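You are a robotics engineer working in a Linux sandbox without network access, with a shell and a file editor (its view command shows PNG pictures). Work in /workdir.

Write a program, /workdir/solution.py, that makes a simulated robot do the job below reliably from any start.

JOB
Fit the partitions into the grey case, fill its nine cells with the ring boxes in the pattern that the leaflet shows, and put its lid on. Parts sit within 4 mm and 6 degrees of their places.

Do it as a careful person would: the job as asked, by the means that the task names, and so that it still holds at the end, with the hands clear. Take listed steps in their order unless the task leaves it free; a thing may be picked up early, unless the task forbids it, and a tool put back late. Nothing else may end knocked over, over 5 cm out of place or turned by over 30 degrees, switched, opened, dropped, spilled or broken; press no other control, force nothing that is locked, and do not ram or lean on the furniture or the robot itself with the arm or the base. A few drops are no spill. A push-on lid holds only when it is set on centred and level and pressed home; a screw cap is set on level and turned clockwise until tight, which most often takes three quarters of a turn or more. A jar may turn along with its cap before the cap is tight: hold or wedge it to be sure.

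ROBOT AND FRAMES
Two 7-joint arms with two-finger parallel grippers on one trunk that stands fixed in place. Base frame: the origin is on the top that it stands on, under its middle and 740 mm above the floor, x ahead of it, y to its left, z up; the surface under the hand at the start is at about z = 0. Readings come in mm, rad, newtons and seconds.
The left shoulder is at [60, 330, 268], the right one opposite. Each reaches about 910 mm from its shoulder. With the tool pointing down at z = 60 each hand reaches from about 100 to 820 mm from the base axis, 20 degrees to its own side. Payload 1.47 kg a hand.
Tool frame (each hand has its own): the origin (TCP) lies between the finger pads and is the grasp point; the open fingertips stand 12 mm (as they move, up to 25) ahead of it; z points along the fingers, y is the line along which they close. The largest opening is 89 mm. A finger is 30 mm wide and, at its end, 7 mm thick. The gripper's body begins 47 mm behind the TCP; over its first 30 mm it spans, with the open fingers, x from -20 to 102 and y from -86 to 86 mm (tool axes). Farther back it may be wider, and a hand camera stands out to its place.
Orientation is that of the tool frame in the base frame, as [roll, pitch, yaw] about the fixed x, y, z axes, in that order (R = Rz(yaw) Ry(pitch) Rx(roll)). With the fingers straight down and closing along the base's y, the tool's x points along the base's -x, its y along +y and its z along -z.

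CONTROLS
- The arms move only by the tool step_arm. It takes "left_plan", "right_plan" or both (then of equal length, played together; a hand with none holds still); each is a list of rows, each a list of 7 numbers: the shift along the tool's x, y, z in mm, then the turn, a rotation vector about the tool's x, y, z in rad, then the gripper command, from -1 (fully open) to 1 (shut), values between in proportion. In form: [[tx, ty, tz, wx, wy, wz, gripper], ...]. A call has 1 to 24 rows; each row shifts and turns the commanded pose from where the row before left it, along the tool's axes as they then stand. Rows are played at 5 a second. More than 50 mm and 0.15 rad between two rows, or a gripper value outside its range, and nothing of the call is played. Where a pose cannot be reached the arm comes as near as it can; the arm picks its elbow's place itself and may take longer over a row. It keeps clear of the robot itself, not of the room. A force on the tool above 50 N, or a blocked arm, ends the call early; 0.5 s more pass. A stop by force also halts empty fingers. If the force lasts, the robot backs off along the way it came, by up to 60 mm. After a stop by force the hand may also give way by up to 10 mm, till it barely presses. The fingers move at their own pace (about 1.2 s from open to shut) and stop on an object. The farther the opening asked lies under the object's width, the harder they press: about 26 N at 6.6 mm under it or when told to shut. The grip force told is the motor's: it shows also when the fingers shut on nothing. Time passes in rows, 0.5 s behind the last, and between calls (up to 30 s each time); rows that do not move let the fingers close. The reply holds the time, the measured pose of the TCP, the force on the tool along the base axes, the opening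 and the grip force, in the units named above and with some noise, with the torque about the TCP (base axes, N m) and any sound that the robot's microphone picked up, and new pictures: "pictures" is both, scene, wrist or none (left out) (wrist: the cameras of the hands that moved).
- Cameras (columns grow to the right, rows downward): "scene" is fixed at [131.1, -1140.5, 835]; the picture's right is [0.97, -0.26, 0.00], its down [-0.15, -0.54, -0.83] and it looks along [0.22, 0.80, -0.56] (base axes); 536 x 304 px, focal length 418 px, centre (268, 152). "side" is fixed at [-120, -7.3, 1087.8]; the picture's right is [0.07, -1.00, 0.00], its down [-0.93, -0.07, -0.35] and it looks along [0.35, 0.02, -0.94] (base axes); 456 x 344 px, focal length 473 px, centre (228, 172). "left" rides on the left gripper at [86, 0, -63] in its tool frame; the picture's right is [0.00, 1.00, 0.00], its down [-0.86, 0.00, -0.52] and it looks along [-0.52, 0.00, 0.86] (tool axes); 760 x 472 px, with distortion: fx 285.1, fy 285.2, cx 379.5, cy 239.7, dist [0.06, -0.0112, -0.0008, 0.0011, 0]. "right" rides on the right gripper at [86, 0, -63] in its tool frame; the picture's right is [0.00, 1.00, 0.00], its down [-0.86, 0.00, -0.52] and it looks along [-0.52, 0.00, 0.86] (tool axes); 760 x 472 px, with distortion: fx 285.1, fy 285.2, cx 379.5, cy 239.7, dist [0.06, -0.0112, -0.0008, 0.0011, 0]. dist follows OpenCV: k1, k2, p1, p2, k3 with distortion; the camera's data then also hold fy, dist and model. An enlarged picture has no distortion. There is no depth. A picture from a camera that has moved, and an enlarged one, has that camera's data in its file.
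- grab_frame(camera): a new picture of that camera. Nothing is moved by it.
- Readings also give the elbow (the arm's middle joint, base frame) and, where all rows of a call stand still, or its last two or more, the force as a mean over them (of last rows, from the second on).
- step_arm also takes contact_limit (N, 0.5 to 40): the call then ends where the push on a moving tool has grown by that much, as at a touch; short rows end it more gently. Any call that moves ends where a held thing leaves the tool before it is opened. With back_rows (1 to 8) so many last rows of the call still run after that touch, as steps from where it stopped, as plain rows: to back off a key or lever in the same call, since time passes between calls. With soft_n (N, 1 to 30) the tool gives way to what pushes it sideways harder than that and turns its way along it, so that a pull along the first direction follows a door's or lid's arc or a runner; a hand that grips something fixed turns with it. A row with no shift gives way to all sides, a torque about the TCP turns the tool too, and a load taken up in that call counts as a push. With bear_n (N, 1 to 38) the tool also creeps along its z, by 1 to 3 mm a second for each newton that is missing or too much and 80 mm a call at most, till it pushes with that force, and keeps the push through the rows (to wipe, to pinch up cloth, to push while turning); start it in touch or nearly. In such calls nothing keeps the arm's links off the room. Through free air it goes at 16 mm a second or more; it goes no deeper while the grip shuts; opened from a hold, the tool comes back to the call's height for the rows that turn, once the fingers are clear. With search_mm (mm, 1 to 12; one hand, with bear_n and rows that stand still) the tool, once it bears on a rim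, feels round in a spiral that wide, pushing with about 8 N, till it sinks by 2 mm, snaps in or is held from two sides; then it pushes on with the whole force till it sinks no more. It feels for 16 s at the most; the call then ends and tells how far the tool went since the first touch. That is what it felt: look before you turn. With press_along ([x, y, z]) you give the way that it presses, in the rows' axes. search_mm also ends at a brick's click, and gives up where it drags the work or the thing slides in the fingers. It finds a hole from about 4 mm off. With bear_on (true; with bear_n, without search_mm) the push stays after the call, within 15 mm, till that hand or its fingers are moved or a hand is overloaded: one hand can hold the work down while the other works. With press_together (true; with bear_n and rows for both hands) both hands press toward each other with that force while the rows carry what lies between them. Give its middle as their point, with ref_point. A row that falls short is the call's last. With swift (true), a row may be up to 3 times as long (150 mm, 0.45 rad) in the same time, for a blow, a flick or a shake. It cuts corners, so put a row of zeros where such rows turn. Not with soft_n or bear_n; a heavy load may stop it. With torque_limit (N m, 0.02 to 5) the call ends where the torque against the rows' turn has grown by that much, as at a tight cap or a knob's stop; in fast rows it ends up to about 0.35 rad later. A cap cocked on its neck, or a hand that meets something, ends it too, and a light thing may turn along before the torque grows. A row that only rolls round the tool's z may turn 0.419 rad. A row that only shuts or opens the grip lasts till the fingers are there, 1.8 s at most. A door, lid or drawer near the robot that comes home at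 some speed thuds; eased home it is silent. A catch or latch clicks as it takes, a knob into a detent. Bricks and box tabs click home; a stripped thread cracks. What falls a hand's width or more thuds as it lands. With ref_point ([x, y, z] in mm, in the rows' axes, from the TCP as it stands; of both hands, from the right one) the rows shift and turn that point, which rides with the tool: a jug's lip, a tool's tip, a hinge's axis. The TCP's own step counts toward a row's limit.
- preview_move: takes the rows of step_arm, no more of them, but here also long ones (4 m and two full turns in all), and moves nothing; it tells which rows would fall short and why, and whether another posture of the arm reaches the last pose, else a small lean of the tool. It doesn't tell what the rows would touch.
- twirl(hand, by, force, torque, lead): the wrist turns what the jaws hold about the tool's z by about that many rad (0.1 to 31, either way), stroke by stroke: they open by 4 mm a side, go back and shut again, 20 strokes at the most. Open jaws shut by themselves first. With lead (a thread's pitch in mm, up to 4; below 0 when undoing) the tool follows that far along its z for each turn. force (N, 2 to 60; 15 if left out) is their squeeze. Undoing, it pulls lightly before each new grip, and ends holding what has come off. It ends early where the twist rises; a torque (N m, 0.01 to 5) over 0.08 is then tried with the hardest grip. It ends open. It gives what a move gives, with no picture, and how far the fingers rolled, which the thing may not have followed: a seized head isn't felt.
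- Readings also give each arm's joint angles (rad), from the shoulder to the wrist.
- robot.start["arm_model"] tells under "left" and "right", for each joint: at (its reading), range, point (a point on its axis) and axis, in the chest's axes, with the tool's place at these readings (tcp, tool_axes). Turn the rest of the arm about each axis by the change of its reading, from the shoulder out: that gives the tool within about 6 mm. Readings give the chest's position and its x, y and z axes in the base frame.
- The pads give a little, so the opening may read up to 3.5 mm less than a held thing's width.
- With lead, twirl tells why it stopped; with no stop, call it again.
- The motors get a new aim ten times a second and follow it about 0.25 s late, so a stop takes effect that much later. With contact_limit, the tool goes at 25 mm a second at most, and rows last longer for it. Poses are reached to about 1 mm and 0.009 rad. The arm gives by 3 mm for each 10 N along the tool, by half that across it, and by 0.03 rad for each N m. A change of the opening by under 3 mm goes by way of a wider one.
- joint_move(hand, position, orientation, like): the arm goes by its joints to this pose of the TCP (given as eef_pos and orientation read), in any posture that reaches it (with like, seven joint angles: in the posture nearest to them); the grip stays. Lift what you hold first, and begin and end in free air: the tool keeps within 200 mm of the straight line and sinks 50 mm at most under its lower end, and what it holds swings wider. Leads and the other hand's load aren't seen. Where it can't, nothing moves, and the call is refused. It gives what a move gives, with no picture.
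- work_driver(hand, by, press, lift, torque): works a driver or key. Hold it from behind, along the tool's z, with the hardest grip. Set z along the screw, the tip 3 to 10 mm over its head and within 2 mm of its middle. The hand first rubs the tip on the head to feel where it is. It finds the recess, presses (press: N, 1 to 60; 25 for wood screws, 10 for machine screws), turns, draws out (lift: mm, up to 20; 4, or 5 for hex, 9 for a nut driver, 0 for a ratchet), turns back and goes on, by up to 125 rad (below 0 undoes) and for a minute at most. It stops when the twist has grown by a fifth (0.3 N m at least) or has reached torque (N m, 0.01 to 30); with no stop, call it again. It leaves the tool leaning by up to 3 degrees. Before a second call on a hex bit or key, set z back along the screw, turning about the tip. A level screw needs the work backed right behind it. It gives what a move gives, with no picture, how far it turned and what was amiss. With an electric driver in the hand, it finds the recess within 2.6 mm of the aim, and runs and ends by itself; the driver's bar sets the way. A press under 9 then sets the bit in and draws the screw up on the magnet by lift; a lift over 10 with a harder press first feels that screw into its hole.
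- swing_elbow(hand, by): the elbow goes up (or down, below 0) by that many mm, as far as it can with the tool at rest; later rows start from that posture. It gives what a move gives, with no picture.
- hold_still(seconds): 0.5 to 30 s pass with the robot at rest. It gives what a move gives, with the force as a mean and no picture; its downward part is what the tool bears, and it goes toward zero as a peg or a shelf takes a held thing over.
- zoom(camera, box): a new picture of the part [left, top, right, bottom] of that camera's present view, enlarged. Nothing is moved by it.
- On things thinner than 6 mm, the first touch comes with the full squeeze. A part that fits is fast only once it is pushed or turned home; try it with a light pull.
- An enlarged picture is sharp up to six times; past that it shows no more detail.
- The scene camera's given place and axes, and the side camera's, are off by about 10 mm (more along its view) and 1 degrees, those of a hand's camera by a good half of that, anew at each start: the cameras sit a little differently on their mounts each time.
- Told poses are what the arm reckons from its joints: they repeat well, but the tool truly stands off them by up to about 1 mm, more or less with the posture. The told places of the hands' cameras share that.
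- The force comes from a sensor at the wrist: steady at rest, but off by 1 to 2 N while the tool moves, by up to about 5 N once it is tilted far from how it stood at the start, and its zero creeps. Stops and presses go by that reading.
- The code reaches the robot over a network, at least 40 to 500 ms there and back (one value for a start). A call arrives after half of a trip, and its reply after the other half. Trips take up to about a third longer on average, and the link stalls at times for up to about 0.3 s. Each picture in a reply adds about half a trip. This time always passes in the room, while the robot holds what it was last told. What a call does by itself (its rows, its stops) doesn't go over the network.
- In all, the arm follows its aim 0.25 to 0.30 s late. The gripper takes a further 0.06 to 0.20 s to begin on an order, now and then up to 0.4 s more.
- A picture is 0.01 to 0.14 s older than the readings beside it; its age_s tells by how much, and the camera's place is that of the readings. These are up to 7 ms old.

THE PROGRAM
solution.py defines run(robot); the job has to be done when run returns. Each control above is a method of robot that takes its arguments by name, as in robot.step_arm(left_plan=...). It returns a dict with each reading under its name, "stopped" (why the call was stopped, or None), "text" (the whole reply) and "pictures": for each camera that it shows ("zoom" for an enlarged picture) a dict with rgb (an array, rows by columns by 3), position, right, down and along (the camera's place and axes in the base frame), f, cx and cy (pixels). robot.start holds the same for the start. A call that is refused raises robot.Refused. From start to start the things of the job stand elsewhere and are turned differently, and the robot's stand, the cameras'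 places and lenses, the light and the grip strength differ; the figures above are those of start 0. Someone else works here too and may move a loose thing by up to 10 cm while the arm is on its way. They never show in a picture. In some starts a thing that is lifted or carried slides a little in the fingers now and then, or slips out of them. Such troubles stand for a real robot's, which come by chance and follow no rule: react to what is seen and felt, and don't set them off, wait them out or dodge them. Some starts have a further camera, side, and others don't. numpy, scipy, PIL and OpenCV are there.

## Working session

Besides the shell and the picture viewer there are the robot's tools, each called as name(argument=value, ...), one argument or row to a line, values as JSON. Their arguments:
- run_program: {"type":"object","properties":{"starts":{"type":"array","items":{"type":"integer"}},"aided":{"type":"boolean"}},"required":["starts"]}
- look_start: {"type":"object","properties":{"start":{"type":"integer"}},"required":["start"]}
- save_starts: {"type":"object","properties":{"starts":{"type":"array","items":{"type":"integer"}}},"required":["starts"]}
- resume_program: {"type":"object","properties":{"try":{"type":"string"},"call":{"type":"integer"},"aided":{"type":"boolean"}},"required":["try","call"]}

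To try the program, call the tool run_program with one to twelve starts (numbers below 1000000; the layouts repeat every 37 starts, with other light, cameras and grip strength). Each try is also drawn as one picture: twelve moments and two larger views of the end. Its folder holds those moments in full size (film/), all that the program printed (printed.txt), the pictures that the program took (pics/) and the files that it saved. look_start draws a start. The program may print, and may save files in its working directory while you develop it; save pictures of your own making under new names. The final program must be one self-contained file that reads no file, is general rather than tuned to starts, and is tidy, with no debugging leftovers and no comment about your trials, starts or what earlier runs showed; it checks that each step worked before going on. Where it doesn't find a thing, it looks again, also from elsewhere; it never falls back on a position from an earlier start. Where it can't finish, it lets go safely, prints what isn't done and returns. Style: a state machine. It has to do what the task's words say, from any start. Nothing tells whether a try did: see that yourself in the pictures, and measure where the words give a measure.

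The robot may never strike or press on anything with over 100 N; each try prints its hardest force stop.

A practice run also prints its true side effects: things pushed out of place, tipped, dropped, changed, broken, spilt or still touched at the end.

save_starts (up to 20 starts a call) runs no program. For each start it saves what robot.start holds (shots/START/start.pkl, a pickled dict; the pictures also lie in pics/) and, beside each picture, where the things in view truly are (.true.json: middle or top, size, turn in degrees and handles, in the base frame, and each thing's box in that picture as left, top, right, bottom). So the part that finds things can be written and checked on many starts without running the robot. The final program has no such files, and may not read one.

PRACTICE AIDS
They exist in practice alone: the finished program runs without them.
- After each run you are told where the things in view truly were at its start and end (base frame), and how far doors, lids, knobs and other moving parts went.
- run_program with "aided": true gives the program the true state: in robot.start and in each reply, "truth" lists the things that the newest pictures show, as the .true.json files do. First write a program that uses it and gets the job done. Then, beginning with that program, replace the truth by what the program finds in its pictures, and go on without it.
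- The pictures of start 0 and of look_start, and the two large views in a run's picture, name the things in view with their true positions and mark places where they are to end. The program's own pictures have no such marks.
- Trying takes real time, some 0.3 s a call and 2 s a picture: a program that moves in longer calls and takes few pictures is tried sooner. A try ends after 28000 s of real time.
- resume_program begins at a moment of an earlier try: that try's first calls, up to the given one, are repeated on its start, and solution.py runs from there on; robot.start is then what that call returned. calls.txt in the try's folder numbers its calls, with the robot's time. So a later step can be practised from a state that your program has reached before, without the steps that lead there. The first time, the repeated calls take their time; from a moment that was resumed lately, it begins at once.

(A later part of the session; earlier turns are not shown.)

```bash
cd /workdir && ls && wc -l src/*.py && cat src/a_geom.py src/b_kin.py src/c_room.py
```

```text
dev.py
e1.py
e2.py
e3.py
e4.py
e5.py
e6.py
e7.py
mk.sh
mk2.sh
mk3.sh
mont.py
pics
runs
shots
solution.py
src
start0
t_a.py
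t_b.py
t_b2.py
t_c.py
t_ik.py
t_m2.py
t_meas.py
t_plan.py
t_sk.py
tmp
tools.py
xlib.py
   93 src/a_geom.py
   94 src/b_kin.py
  164 src/c_room.py
   96 src/d_arm.py
  125 src/e_parts.py
   78 src/f_plan.py
  155 src/g_view.py
  122 src/h_fit.py
   68 src/i_see.py
  995 total
"""Packs the ring box case: partitions, nine ring boxes, lid."""
import functools
import itertools
import math

import cv2
import numpy as np
from scipy.optimize import least_squares
from scipy.spatial.transform import Rotation

# Lengths are in mm, angles in rad, places in the base frame unless a name says otherwise.

UP = np.array([0.0, 0.0, 1.0])


# ---------------------------------------------------------------- poses

def rot(vector):
    return cv2.Rodrigues(np.asarray(vector, float).reshape(3, 1))[0]


def rotvec(matrix):
    skew = np.array([matrix[2, 1] - matrix[1, 2], matrix[0, 2] - matrix[2, 0], matrix[1, 0] - matrix[0, 1]]) / 2
    sine, cosine = math.sqrt(skew @ skew), (np.trace(matrix) - 1) / 2
    if cosine < 0:
        return Rotation.from_matrix(matrix).as_rotvec()
    return skew * (math.atan2(sine, cosine) / sine if sine > 1e-9 else 1.0)


def pose(position=(0, 0, 0), matrix=None):
    result = np.eye(4)
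    result[:3, 3] = position
    if matrix is not None:
        result[:3, :3] = matrix
    return result


def flat_pose(x, y, z, yaw):
    return pose((x, y, z), rot((0, 0, yaw)))


def nudge(six):
    """The pose made of a shift and a rotation vector."""
    return pose(six[:3], rot(six[3:6]))


def inverse(p):
    return pose(-p[:3, :3].T @ p[:3, 3], p[:3, :3].T)


def apply(p, points):
    return np.asarray(points, float) @ p[:3, :3].T + p[:3, 3]


def shifted(p, shift):
    return pose(p[:3, 3] + shift, p[:3, :3])


def raised(p, height):
    return shifted(p, UP * height)


def yaw_of(p):
    return math.atan2(p[1, 0], p[0, 0])


def tilt_of(p):
    return math.acos(min(1.0, max(-1.0, p[2, 2])))


def wrap(angle, period=2 * math.pi):
    return (angle + period / 2) % period - period / 2


def apart(a, b):
    """Distance and angle between two poses."""
    return np.linalg.norm(a[:3, 3] - b[:3, 3]), np.linalg.norm(rotvec(a[:3, :3].T @ b[:3, :3]))


def tool_down(yaw, lean=0.0):
    """Fingers down; the camera sits on the side opposite to yaw, and lean swings the fingers away from it."""
    return rot((0, 0, yaw)) @ rot((0, -lean, 0)) @ np.diag([-1.0, 1.0, -1.0])


def line_points(a, b, spacing):
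    a, b = np.asarray(a, float), np.asarray(b, float)
    count = max(2, int(round(np.linalg.norm(b - a) / spacing)) + 1)
    return a + np.linspace(0, 1, count)[:, None] * (b - a)


def rectangle(half_x, half_y, z):
    return np.array([[half_x, half_y, z], [-half_x, half_y, z], [-half_x, -half_y, z], [half_x, -half_y, z]], float)


# ---------------------------------------------------------------- arm kinematics

def turns(axis, angles):
    """A stack of rotations about y (axis 1) or z (axis 2)."""
    angles = np.asarray(angles, float)
    i, j = (axis + 1) % 3, (axis + 2) % 3
    result = np.zeros(angles.shape + (3, 3))
    result[..., axis, axis] = 1
    result[..., i, i] = result[..., j, j] = np.cos(angles)
    result[..., j, i] = np.sin(angles)
    result[..., i, j] = -result[..., j, i]
    return result


class Chain:
    """One arm. With all joints at zero it stands upright and its axes run along z, y, z, y, z, y, z."""

    def __init__(self, model, chest):
        frame, points, axes = pose(chest), [], []
        for point, axis, at in zip(model["point"], model["axis"], model["at"]):
            axis = np.array(axis) / np.linalg.norm(axis)
            points.append(apply(frame, point))
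            axes.append(frame[:3, :3] @ axis)
            frame = frame @ pose(point) @ pose(matrix=rot(-axis * at)) @ pose(-np.array(point))
        plane = np.array([1.0, 0.0, 1.0])
        self.sign = np.array([np.sign(axis[2 - i % 2]) for i, axis in enumerate(axes)])
        self.low, self.high = np.array(model["range"]).T
        self.shoulder = points[0]
        self.upper = (points[3] - points[0]) * plane
        self.fore = (points[4] - points[3]) * plane
        self.hand = (apply(frame, model["tcp"]) - points[4]) * plane
        self.mount = np.round(frame[:3, :3] @ np.array(model["tool_axes"]).T)

    def forward(self, joints):
        """Link rotations (n, 7, 3, 3) and the places of elbow, wrist and TCP for a stack of postures."""
        angles = np.atleast_2d(joints) * self.sign
        links = list(itertools.accumulate((turns(2 - i % 2, angles[:, i]) for i in range(7)), np.matmul))
        elbow = self.shoulder + links[2] @ self.upper
        wrist = elbow + links[3] @ self.fore
        return np.stack(links, 1), elbow, wrist, wrist + links[5] @ self.hand

    def tool(self, joints):
        links, _, _, tcp = self.forward(joints)
        return pose(tcp[0], links[0, 6] @ self.mount)

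    def postures(self, target, margin=0.04):
        """All postures that reach the pose, sampled along the last joint."""
        last = np.arange(self.low[6], self.high[6], 0.025)
        sixth = target[:3, :3] @ self.mount.T @ turns(2, -last)
        span = target[:3, 3] - sixth @ self.hand - self.shoulder
        length = np.linalg.norm(span, axis=1)
        along, hinge = span / length[:, None], sixth[:, :, 1]
        a, b = np.linalg.norm(self.upper), np.linalg.norm(self.fore)
        found = []
        with np.errstate(invalid="ignore", divide="ignore"):
            bend = (np.arccos((length ** 2 - a * a - b * b) / (2 * a * b))
                    + math.atan2(self.upper[0], self.upper[2]) - math.atan2(self.fore[0], self.fore[2]))
            inner = self.upper + turns(1, bend) @ self.fore
            slant = np.arctan2(inner[:, 0], inner[:, 2])
            overlap = (hinge * along).sum(1)
            size = np.sqrt(1 - overlap ** 2)
            first = (hinge - overlap[:, None] * along) / size[:, None]
            swivel = np.arccos(-overlap / (size * np.tan(bend - slant)))
            for side in (1, -1):
                across = np.cos(swivel)[:, None] * first + side * np.sin(swivel)[:, None] * np.cross(along, first)
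                third = np.stack([across, np.cross(along, across), along], 2) @ turns(1, -slant)
                rest = (third @ turns(1, bend)).transpose(0, 2, 1) @ sixth
                for lean in (1, -1):
                    found.append(np.stack([
                        np.arctan2(lean * third[:, 1, 2], lean * third[:, 0, 2]), lean * np.arccos(third[:, 2, 2]),
                        np.arctan2(lean * third[:, 2, 1], -lean * third[:, 2, 0]), bend,
                        np.arctan2(-rest[:, 0, 1], rest[:, 1, 1]), np.arctan2(-rest[:, 2, 0], rest[:, 2, 2]),
                        last], 1) * self.sign)
            found = np.concatenate(found)
            return found[((found > self.low + margin) & (found < self.high - margin)).all(1)]

    def follow(self, joints, target):
        """The posture that small joint steps lead to on the way to a nearby pose; None if it is out of reach."""
        joints = np.array(joints, float)
        for _ in range(40):
            links, elbow, wrist, tcp = (part[0] for part in self.forward(joints))
            error = np.r_[(target[:3, 3] - tcp) / 300, rotvec(target[:3, :3] @ (links[6] @ self.mount).T)]
            size = np.linalg.norm(error)
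            if size < 2e-4:
                return joints
            axes = np.array([links[i][:, 2 - i % 2] for i in range(7)]) * self.sign[:, None]
            levers = tcp - np.array([self.shoulder] * 3 + [elbow, wrist, wrist, tcp])
            jacobian = np.hstack([np.cross(axes, levers) / 300, axes]).T
            joints += jacobian.T @ np.linalg.solve(jacobian @ jacobian.T + 1e-4 * np.eye(6), error * min(1, 0.12 / size))
            if (joints < self.low).any() or (joints > self.high).any():
                break
        return None


# ---------------------------------------------------------------- clearance

MAX_OPENING = 88.8
# link, joint that it is measured from (shoulder, elbow, wrist), x, y, z, radius; the left arm is the mirror image
ARM_BALLS = np.array([
    (0, 0, 0, 0, -262, 62), (0, 0, 0, 0, -200, 48), (0, 0, 0, 0, -150, 48), (0, 0, 0, 0, -100, 48),
    (0, 0, 0, 0, -50, 48), (0, 0, 0, 0, 0, 52), (1, 0, 0, 70, 0, 54), (1, 0, 0, 65, 95, 54), (1, 0, 0, 0, 110, 50),
    (1, 0, 0, 0, 180, 48), (2, 1, -52, 0, -50, 48), (2, 1, 0, 0, 0, 52), (3, 1, 0, -70, 0, 52),
    (3, 1, -72, -65, 65, 52), (3, 1, -77, 0, 75, 50), (3, 1, -77, 0, 160, 45), (4, 2, 0, -20, -130, 40),
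    (4, 2, 0, -55, -75, 38), (4, 2, 0, -62, 0, 44), (5, 2, 0, 0, 0, 52), (5, 2, -76, 0, -15, 44),
    (5, 2, -76, 0, 35, 42), (5, 2, -76, 0, 85, 42)], float)
FOOT, FAR_LINKS = slice(0, 7), slice(16, None)
POST_BALLS = np.array([(0, 0, 25, 52), (25, 0, 90, 38), (-45, 0, 90, 48), (-120, 0, 810, 80)]
                      + [(*p, 32) for p in line_points((-40, 0, 130), (-150, 0, 720), 50)], float)


def tip_reach(opening):
    """How far the fingertips stand ahead of the TCP."""
    return float(np.interp(opening, (0, 22, 40, 53, 67, 89), (24.6, 25.0, 24.0, 22.3, 19.4, 14.5)))


def tool_balls(opening):
    """Fingers, gripper and camera as balls (x, y, z, radius) in the tool frame."""
    y, z = opening / 2, tip_reach(opening)
    finger = [(x, y + dy, z - dz, 1) for x in (-14, -5, 5, 14) for dy in (1, 6) for dz in (1, 11)]
    finger += [(x, y + 6.5, z - dz, 7) for x in (-8, 8) for dz in (24, 36)]
    finger += [(0, y + 11, z - 46, 14), (0, y + 26, z - 61, 17), (0, y / 2 + 30, -75, 20), (0, 18, -105, 36)]
    finger = np.array(finger, float)
    rest = [(0, 0, -140, 42), (86, 0, -71, 25), (70, 0, -105, 18), (48, 0, -130, 18)]
    return np.vstack([finger, finger * (1, -1, 1, 1), rest])


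def hull_balls(opening):
    """The rougher shape by which the robot keeps the tool clear of itself."""
    side = np.array([(0, opening / 2, 12, 18), (0, opening / 2 + 6, -20, 20), (0, 62, -58, 26), (0, 42, -100, 40)], float)
    return np.vstack([side, side * (1, -1, 1, 1), [(0, 0, -140, 44), (86, 0, -71, 28), (55, 0, -115, 25)]])


def moved_balls(p, balls):
    return np.column_stack([apply(p, balls[:, :3]), balls[:, 3]])


def block_balls(half):
    """Points over the faces of a block, as balls of no size."""
    grid = np.array(list(itertools.product(*(np.linspace(-h, h, 2 + int(h / 16)) for h in half))))
    return np.column_stack([grid, np.zeros(len(grid))])


def ball_gap(balls, others):
    """Least gap between each set of balls in a stack and the other balls."""
    a, b = balls[..., :3], others[..., :3]
    square = (a * a).sum(-1)[..., :, None] + (b * b).sum(-1)[..., None, :] - 2 * a @ np.swapaxes(b, -1, -2)
    return ((np.sqrt(np.abs(square)) - others[..., None, :, 3]).min(-1) - balls[..., 3]).min(-1)


def block_gap(balls, blocks):
    """Least gap between each set of balls in a stack and the blocks, given as (pose, half sizes)."""
    least = np.full(balls.shape[:-2], 1000.0)
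    flat = balls.reshape(-1, 4).T.copy()
    for place, half in blocks:
        outside = np.abs(place[:3, :3].T @ (flat[:3] - place[:3, 3:])) - half[:, None]
        distance = np.sqrt((np.maximum(outside, 0) ** 2).sum(0)) + np.minimum(outside.max(0), 0)
        least = np.minimum(least, (distance - flat[3]).reshape(balls.shape[:-1]).min(-1))
    return least


def arm_balls(chain, joints):
    """The balls of the links and the poses of the tool for a stack of postures."""
    links, elbow, wrist, tcp = chain.forward(joints)
    origins = np.stack([np.broadcast_to(chain.shoulder, elbow.shape), elbow, wrist], 1)
    local = ARM_BALLS[:, 2:5] * (1, chain.sign[0], 1)
    centres = origins[:, ARM_BALLS[:, 1].astype(int)] + np.einsum(
        "nkij,kj->nki", links[:, ARM_BALLS[:, 0].astype(int)], local)
    radii = np.broadcast_to(ARM_BALLS[:, 5:], centres.shape[:2] + (1,))
    return np.concatenate([centres, radii], 2), links[:, 6] @ chain.mount, tcp


def all_balls(chain, joints, tool):
    """The balls of the links and those of the tool for a stack of postures."""
    links, turn, tcp = arm_balls(chain, joints)
    centres = tcp[:, None] + tool[:, :3] @ turn.transpose(0, 2, 1)
    return links, np.concatenate([centres, np.broadcast_to(tool[:, 3:], centres.shape[:2] + (1,))], 2)


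class Space:
    """The room that one arm has: walls, the rest of the robot, leaflet stands and low things."""

    # from the walls, the table top, the post, the arms; links and tool from the stands; tool from low things
    MARGINS = np.array([22.0, 130.0, 5.0, 26.0, 25.0, 25.0, 10.0])

    def __init__(self, chain, opening, load, walls, stands, things, other_arm):
        self.chain, self.walls, self.stands, self.things, self.other_arm = chain, walls, stands, things, other_arm
        rough = np.vstack([hull_balls(opening), load[::3]])
        self.tool, self.rough = np.vstack([rough, tool_balls(opening), load]), len(rough)

    def slack(self, joints, arm_only=False):
        """By how much each posture is clear beyond each margin."""
        links, tool = all_balls(self.chain, joints, self.tool[:self.rough] if arm_only else self.tool)
        moving, rough, fine = links[:, FOOT.stop - 1:], tool[:, :self.rough], tool[:, self.rough:]
        both = np.concatenate([moving, rough], 1)
        arms = np.min([ball_gap(np.concatenate([links[:, FAR_LINKS], rough], 1), links[:, FOOT]),
                       ball_gap(rough, links[:, 7:18]) + 16, ball_gap(both, self.other_arm)], 0)
        gaps = [block_gap(both, self.walls), moving[:, :, 2].min(1), ball_gap(both, POST_BALLS), arms,
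                block_gap(moving, self.stands)]
        if not arm_only:
            gaps += [block_gap(fine, self.stands), block_gap(fine, self.things)]
        return np.column_stack(gaps) - self.MARGINS[:len(gaps)]

    def best_postures(self, target, near=None, count=3):
        """A few clear postures for the pose, unlike each other, as (cost, joints), the best first."""
        found = self.chain.postures(target)[::2]
        if not len(found):
            return []
        to_limit = np.minimum(found - self.chain.low, self.chain.high - found)
        cost = ((600 - self.chain.forward(found)[1][:, 2]) / 300 + 0.25 * found[:, 2] ** 2 + 0.25 * found[:, 4] ** 2
                + 1.5 * np.exp(-to_limit / 0.2).sum(1) + 3.0 * np.exp(-np.abs(found[:, 5]) / 0.2)
                + 1.5 * np.exp(-(found[:, 3] - 0.4) / 0.25))
        if near is not None:
            cost += 0.15 * np.abs(found - near).sum(1)
        keep = cost < cost.min() + 3.5
        found, cost = found[keep], cost[keep]
        slack = self.slack(found, arm_only=True).min(1)
        cost = np.where(slack > 0, cost + 2.0 * np.exp(-np.maximum(slack, 0) / 12), np.inf)
        best = []
        while len(best) < count and np.isfinite(cost.min()):
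            best.append((cost.min(), found[cost.argmin()]))
            cost[np.abs(found - best[-1][1]).max(1) < 0.6] = np.inf
        return best

    def passable(self, way, floor):
        for a, b in zip(way, way[1:]):
            between = line_points(a, b, 0.04)
            if (self.slack(between[::6]) < floor).any() or (self.slack(between) < floor).any():
                return False
        return True

    def route(self, start, goal):
        """Postures to go through, by straight joint moves; None if no way is found."""
        floor = np.minimum(0.0, self.slack(np.array([start, goal])).min(0) - 2)
        ends = [(start, goal)]
        for height in (0, 25, 60, 130, 220):
            if height:
                lifted = [self.chain.follow(q, raised(self.chain.tool(q), height)) for q in (start, goal)]
                ends.append(tuple(old if new is None else new for old, new in zip(ends[-1], lifted)))
            a, b = ends[-1]
            low = [self.chain.tool(q)[2, 3] for q in (a, b)]
            middle = self.chain.tool((a + b) / 2)
            bowed = self.chain.follow((a + b) / 2, raised(middle, max(0.0, max(low) - middle[2, 3])))
            for way in ([start, a, b, goal], [start, a, bowed, b, goal]):
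                if all(q is not None for q in way) and self.passable(way, floor):
                    return way[1:]
        dice = np.random.default_rng(1)
        for attempt in range(240):
            a, b = ends[attempt % len(ends)]
            spread = 0.25 + attempt / 250
            vias = [np.clip(a + (b - a) * share + dice.normal(0, spread, 7) * (1, 0.6, 1, 0.8, 0.6, 0.6, 0.6),
                            self.chain.low + 0.1, self.chain.high - 0.1)
                    for share in ((0.5,), (0.2, 0.8))[attempt % 2]]
            way = [start, a, *vias, b, goal]
            if self.slack(np.array(vias)).min() > 10 and self.passable(way, floor):
                return way[1:]
        return None
```

```bash
cd /workdir && cat src/d_arm.py src/e_parts.py src/f_plan.py
```

```text
# ---------------------------------------------------------------- moving

class Trouble(Exception):
    """A step did not work; the state that tried it may look again and retry."""


class Arm:
    """One arm with its gripper: keeps the newest readings and plays moves."""

    def __init__(self, robot, name, readings):
        self.robot, self.name, self.readings = robot, name, readings
        self.chain = Chain(robot.start["arm_model"][name], robot.start["chest position"])
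        self.opening = MAX_OPENING
        self.load = np.zeros((0, 4))
        self.mount_error = np.zeros(6)
        self.calibrated = False
        self.gains = None
        self.aim = self.pose

    def reading(self, key):
        return np.array(self.readings[f"{self.name}_{key}"], float)

    @property
    def pose(self):
        return pose(self.reading("eef_pos"), Rotation.from_euler("xyz", self.reading("orientation")).as_matrix())

    @property
    def joints(self):
        return self.reading("joint angles")

    @property
    def width(self):
        return float(self.reading("grip_width"))

    @property
    def balls(self):
        return np.vstack([tool_balls(self.width), self.load])

    @property
    def parking(self):
        """High over its own side, with the shoulder's bulge turned to the back."""
        side = self.chain.sign[0]
        return np.array([1.45 * side, -0.1, -1.45 * side, 1.25, 0.0, 1.9, -1.6 * side]) * self.chain.sign

    def note(self, reply):
        self.readings.update(reply)
        return reply

    def play(self, rows, **options):
        command = float(np.clip(1 - 2 * self.opening / MAX_OPENING, -1, 1))
        plan = [[float(value) for value in row] + [command] for row in rows]
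        return self.note(self.robot.step_arm(**{f"{self.name}_plan": plan}, **options))

    def rows_to(self, target, step):
        turn = rotvec(self.aim[:3, :3].T @ target[:3, :3])
        shift = target[:3, 3] - self.aim[:3, 3]
        count = int(max(1, math.ceil(np.linalg.norm(shift) / step), math.ceil(np.linalg.norm(turn) / min(0.1, step / 150))))
        return [np.r_[(self.aim[:3, :3] @ rot(turn * i / count)).T @ shift / count, turn / count] for i in range(count)]

    def glide(self, target, step=20.0, **options):
        """Goes straight to the pose; tells whether the move ran to its end."""
        rows = self.rows_to(target, step)
        for first in range(0, len(rows), 24):
            if self.play(rows[first:first + 24], **options)["stopped"]:
                self.aim = self.pose
                return False
        self.aim = target if apart(self.pose, target)[0] < 3 else self.pose
        return True

    def can_glide(self, target):
        reply = self.robot.preview_move(**{f"{self.name}_plan": [
            [float(value) for value in row] + [float(1 - 2 * self.opening / MAX_OPENING)]
            for row in self.rows_to(target, 45)]})
        return "every row is in reach" in reply["text"]

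    def grip(self, opening):
        self.opening = opening
        self.play([np.zeros(6)])

    def joint_move(self, joints):
        target = self.chain.tool(joints)
        reply = self.note(self.robot.joint_move(
            hand=self.name, position=target[:3, 3].tolist(), like=np.asarray(joints).tolist(),
            orientation=Rotation.from_matrix(target[:3, :3]).as_euler("xyz").tolist()))
        self.aim = self.pose if reply["stopped"] else target
        return not reply["stopped"]

    def legs(self, start, goal):
        """Splits a joint move until the tool keeps near the straight line between the ends of each part."""
        path = self.chain.forward(start + np.linspace(0, 1, 9)[:, None] * (goal - start))[3]
        stray = np.linalg.norm(path - (path[0] + np.linspace(0, 1, 9)[:, None] * (path[-1] - path[0])), axis=1)
        if stray.max() < 120 and path[:, 2].min() > min(path[0, 2], path[-1, 2]) - 30:
            return [goal] if np.abs(goal - start).max() > 0.004 else []
        return self.legs(start, (start + goal) / 2) + self.legs((start + goal) / 2, goal)


# ---------------------------------------------------------------- the parts and their places

# The case's frame lies on the table under its middle; x points away from the robot, y along the long side.
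CASE_HALF = np.array([85.5, 103.5])
CASE_RIM, CASE_WALL, CASE_FLOOR = 26.0, 3.0, 3.0
SLOT_X, SLOT_Y = 28.0, 34.0
HOLDER_HALF, HOLDER_TOP = np.array([96.5, 114.5]), 12.0
RACK_BED, RACK_TOP = 6.0, 14.0
# A part's frame lies at its middle, with x along its length and z up. The lid is measured without its bow.
HALF = {"long": np.array([99.5, 1.5, 11.0]), "short": np.array([81.5, 1.5, 11.0]),
        "box": np.array([27.0, 20.0, 20.0]), "lid": np.array([107.0, 89.0, 14.0])}
BOW_HALF, KNOT_WIDTH = np.array([34.0, 12.0, 10.0]), 22.0
LID_SEAT = 31.0
LEAFLET_HALF_WIDTH, LEAFLET_LENGTH, LEAFLET_LEAN = 210.0, 308.0, math.radians(30)
# The leaflet's view from above: the far row first, each row from left to right.
PATTERN = (("blue", "green", "red"), ("cream", "yellow", "cream"), ("red", "green", "blue"))


class Part:
    def __init__(self, kind, place, colour=None):
        self.kind, self.pose, self.colour = kind, place, colour
        self.half = HALF[kind]
        self.failures = 0

    def __str__(self):
        return {"box": f"{self.colour} ring box", "lid": "lid"}.get(self.kind, f"{self.kind} partition")

    @property
    def blocks(self):
        blocks = [(self.pose, self.half)]
        if self.kind == "lid":
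            blocks.append((self.pose @ pose(UP * (self.half[2] + BOW_HALF[2])), BOW_HALF))
        return blocks


class Seat:
    """Where one part belongs, in the case's frame."""

    def __init__(self, step, kind, x, y, z, yaw, colour=None):
        self.step, self.kind, self.colour, self.local = step, kind, colour, flat_pose(x, y, z, yaw)
        self.part = None

    def __str__(self):
        return f"{Part(self.kind, None, self.colour)} at ({self.local[0, 3]:.0f}, {self.local[1, 3]:.0f}) in the case"

    def takes(self, part):
        return (part.kind, part.colour) == (self.kind, self.colour)


def seats_in_order():
    """The leaflet's steps: long partitions, short partitions, the three rows, the lid."""
    across, level = math.pi / 2, CASE_FLOOR + HALF["long"][2]
    seats = [Seat(0, "long", x, 0, level, across) for x in (SLOT_X, -SLOT_X)]
    seats += [Seat(1, "short", 0, y, level, 0) for y in (SLOT_Y, -SLOT_Y)]
    for row, colours in enumerate(PATTERN):
        seats += [Seat(2 + row, "box", 2 * SLOT_X * (1 - row), 2 * SLOT_Y * (1 - column), CASE_FLOOR + HALF["box"][2],
                       across, colour) for column, colour in enumerate(colours)]
    return seats + [Seat(5, "lid", 0, 0, LID_SEAT, across)]


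class Grasp:
    """A way to hold a part: the TCP's pose in the part's frame, and the openings round it."""

    def __init__(self, local, width, play, cost):
        self.local, self.width, self.opening, self.cost = local, width, width + 2 * play, cost


def pinch(yaw, lean, along, lowest, width):
    """The TCP's pose with the fingertips' lower corner at the height lowest and their middle near along."""
    turn = tool_down(yaw, lean)
    tip = turn[:, 0] * along * (1, 1, 0) + UP * (lowest + 15 * abs(math.sin(lean)))
    return pose(tip - turn[:, 2] * (tip_reach(width) - 6) + UP * 6 * math.cos(lean), turn)


def grasps_for(part):
    """Upright grasps first; the tool leans only about the line along which the fingers close."""
    found = []
    leans = [math.radians(degrees) for degrees in (0, -14, 14, -26, 26, -36, 36)]
    for yaw, lean in itertools.product((0, math.pi), leans):
        if part.kind == "box":
            for turn, width, cost in ((0, 2 * part.half[1], 0), (math.pi / 2, 2 * part.half[0], 1.0)):
                for play in (8, 4):
                    found.append(Grasp(pinch(yaw + turn, lean, 0, 5.5, width), width, play,
                                       cost + 5 * abs(lean) + (1.5 if play < 8 else 0)))
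        elif part.kind == "lid":
            found.append(Grasp(pinch(yaw, lean, 0, part.half[2] + 2.5, KNOT_WIDTH), KNOT_WIDTH, 9, 8 * abs(lean)))
        else:
            for along in (12, 0, 30, -12, -30, 55, -55) if part.kind == "long" else (0,):
                found.append(Grasp(pinch(yaw, lean, along, -3, 3), 3, 5.5,
                                   6 * abs(lean) + (abs(along - 12) / 15 if part.kind == "long" else 0)))
    return found


class Table:
    """What is known of the things on the table."""

    def __init__(self):
        self.case = None
        self.rack = None
        self.leaflets = []
        self.left_wall, self.far_wall = None, None
        self.parts = []
        self.seats = seats_in_order()

    def walls(self):
        """Tall things, as blocks."""
        blocks = [(pose((0, self.left_wall + 500, 0)), np.array([3000, 500, 3000])),
                  (pose((self.far_wall + 500, 0, 0)), np.array([500, 3000, 3000]))]
        return blocks

    def stands(self):
        slab = np.array([85, LEAFLET_HALF_WIDTH, LEAFLET_LENGTH / 2])
        return [(foot @ pose(matrix=rot((0, LEAFLET_LEAN, 0))) @ pose(slab * (1, 0, 1)), slab) for foot in self.leaflets]

    def things(self, without=None, case=True):
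        """Low things, as blocks."""
        blocks = [(pose(-UP * 100), np.array([3000, 3000, 100]))]
        if self.case is not None and case:
            blocks += [(self.case, np.r_[CASE_HALF, CASE_RIM]), (self.case, np.r_[HOLDER_HALF, HOLDER_TOP])]
        return blocks + [block for part in self.parts if part is not without for block in part.blocks]

    def seat_of(self, part):
        return next((seat for seat in self.seats if seat.part is part), None)



# ---------------------------------------------------------------- planning a transfer

HOVER = 75.0


def space_for(arm, other, table, opening=None, without=None, other_joints=None):
    other_joints = other.joints if other_joints is None else other_joints
    balls = np.vstack([part[0] for part in all_balls(other.chain, other_joints, hull_balls(other.width))])
    return Space(arm.chain, arm.width if opening is None else opening, arm.load,
                 table.walls(), table.stands(), table.things(without), balls)


def shaft(space, low, height, near=None):
    """A posture at that height over a pose from which the tool can go straight down to it, as (cost, joints)."""
    for cost, joints in space.best_postures(low, near):
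        way = [joints]
        for share in (0.33, 0.67, 1.0):
            if way[-1] is not None:
                way.append(space.chain.follow(way[-1], raised(low, height * share)))
        if way[-1] is not None and space.slack(np.array(way), arm_only=True).min() > 0:
            return cost, way[-1]
    return math.inf, None


def finger_gap(tool_pose, openings, blocks):
    """Least gap between the tool and the blocks on its way straight down to a pose."""
    balls = np.vstack([tool_balls(opening) for opening in openings])
    return block_gap(np.array([moved_balls(raised(tool_pose, height), balls) for height in (0, 10, 20, 35, 60)]), blocks).min()


def stand_cost(table, tool_pose, opening):
    gap = finger_gap(tool_pose, (opening,), table.stands())
    return max(0.0, 30 - gap) / 10 if gap > 6 else math.inf


class Transfer:
    """One arm takes one part, with one grasp, to one pose."""

    def __init__(self, cost, arm, part, grasp, goal, over_part, over_goal):
        self.cost, self.arm, self.part, self.grasp, self.goal = cost, arm, part, grasp, goal
        self.over_part, self.over_goal = over_part, over_goal
        self.seat = None


def best_transfer(arms, table, part, goals, limit=math.inf):
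    """The best way to bring the part to one of the poses, or None. The first arm is preferred, the idle one parked."""
    best = None
    around = table.things(without=part)
    around_goal = table.things(without=part, case=part.kind == "box")
    for grasp in sorted(grasps_for(part), key=lambda grasp: grasp.cost):
        if grasp.cost + 1.5 > limit:
            break
        pick = part.pose @ grasp.local
        gap = finger_gap(pick, (grasp.opening, grasp.width), around)
        base = grasp.cost + max(0.0, 4 - gap) / 3 + stand_cost(table, pick, grasp.opening)
        if gap < 0.8 or base + 1.5 > limit:
            continue
        drops = [(goal, goal @ grasp.local) for goal in goals
                 if finger_gap(goal @ grasp.local, (grasp.width + 6,), around_goal) > 0.8]
        for swap, (arm, other) in zip((0.0, 0.8), itertools.permutations(arms)):
            if not drops or base + swap + 1.5 > limit:
                continue
            space = space_for(arm, other, table, grasp.opening, part, other.parking)
            start_cost, start = shaft(space, pick, HOVER)
            for goal, drop in drops:
                cost = base + swap + start_cost + stand_cost(table, drop, grasp.width + 6)
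                if cost + 0.7 < limit:
                    end_cost, end = shaft(space, drop, HOVER * 0.7, start)
                    if cost + end_cost < limit:
                        limit = cost + end_cost
                        best = Transfer(limit, arm, part, grasp, goal, start, end)
    return best


def both_ways(goal):
    return [goal, goal @ flat_pose(0, 0, 0, math.pi)]
```

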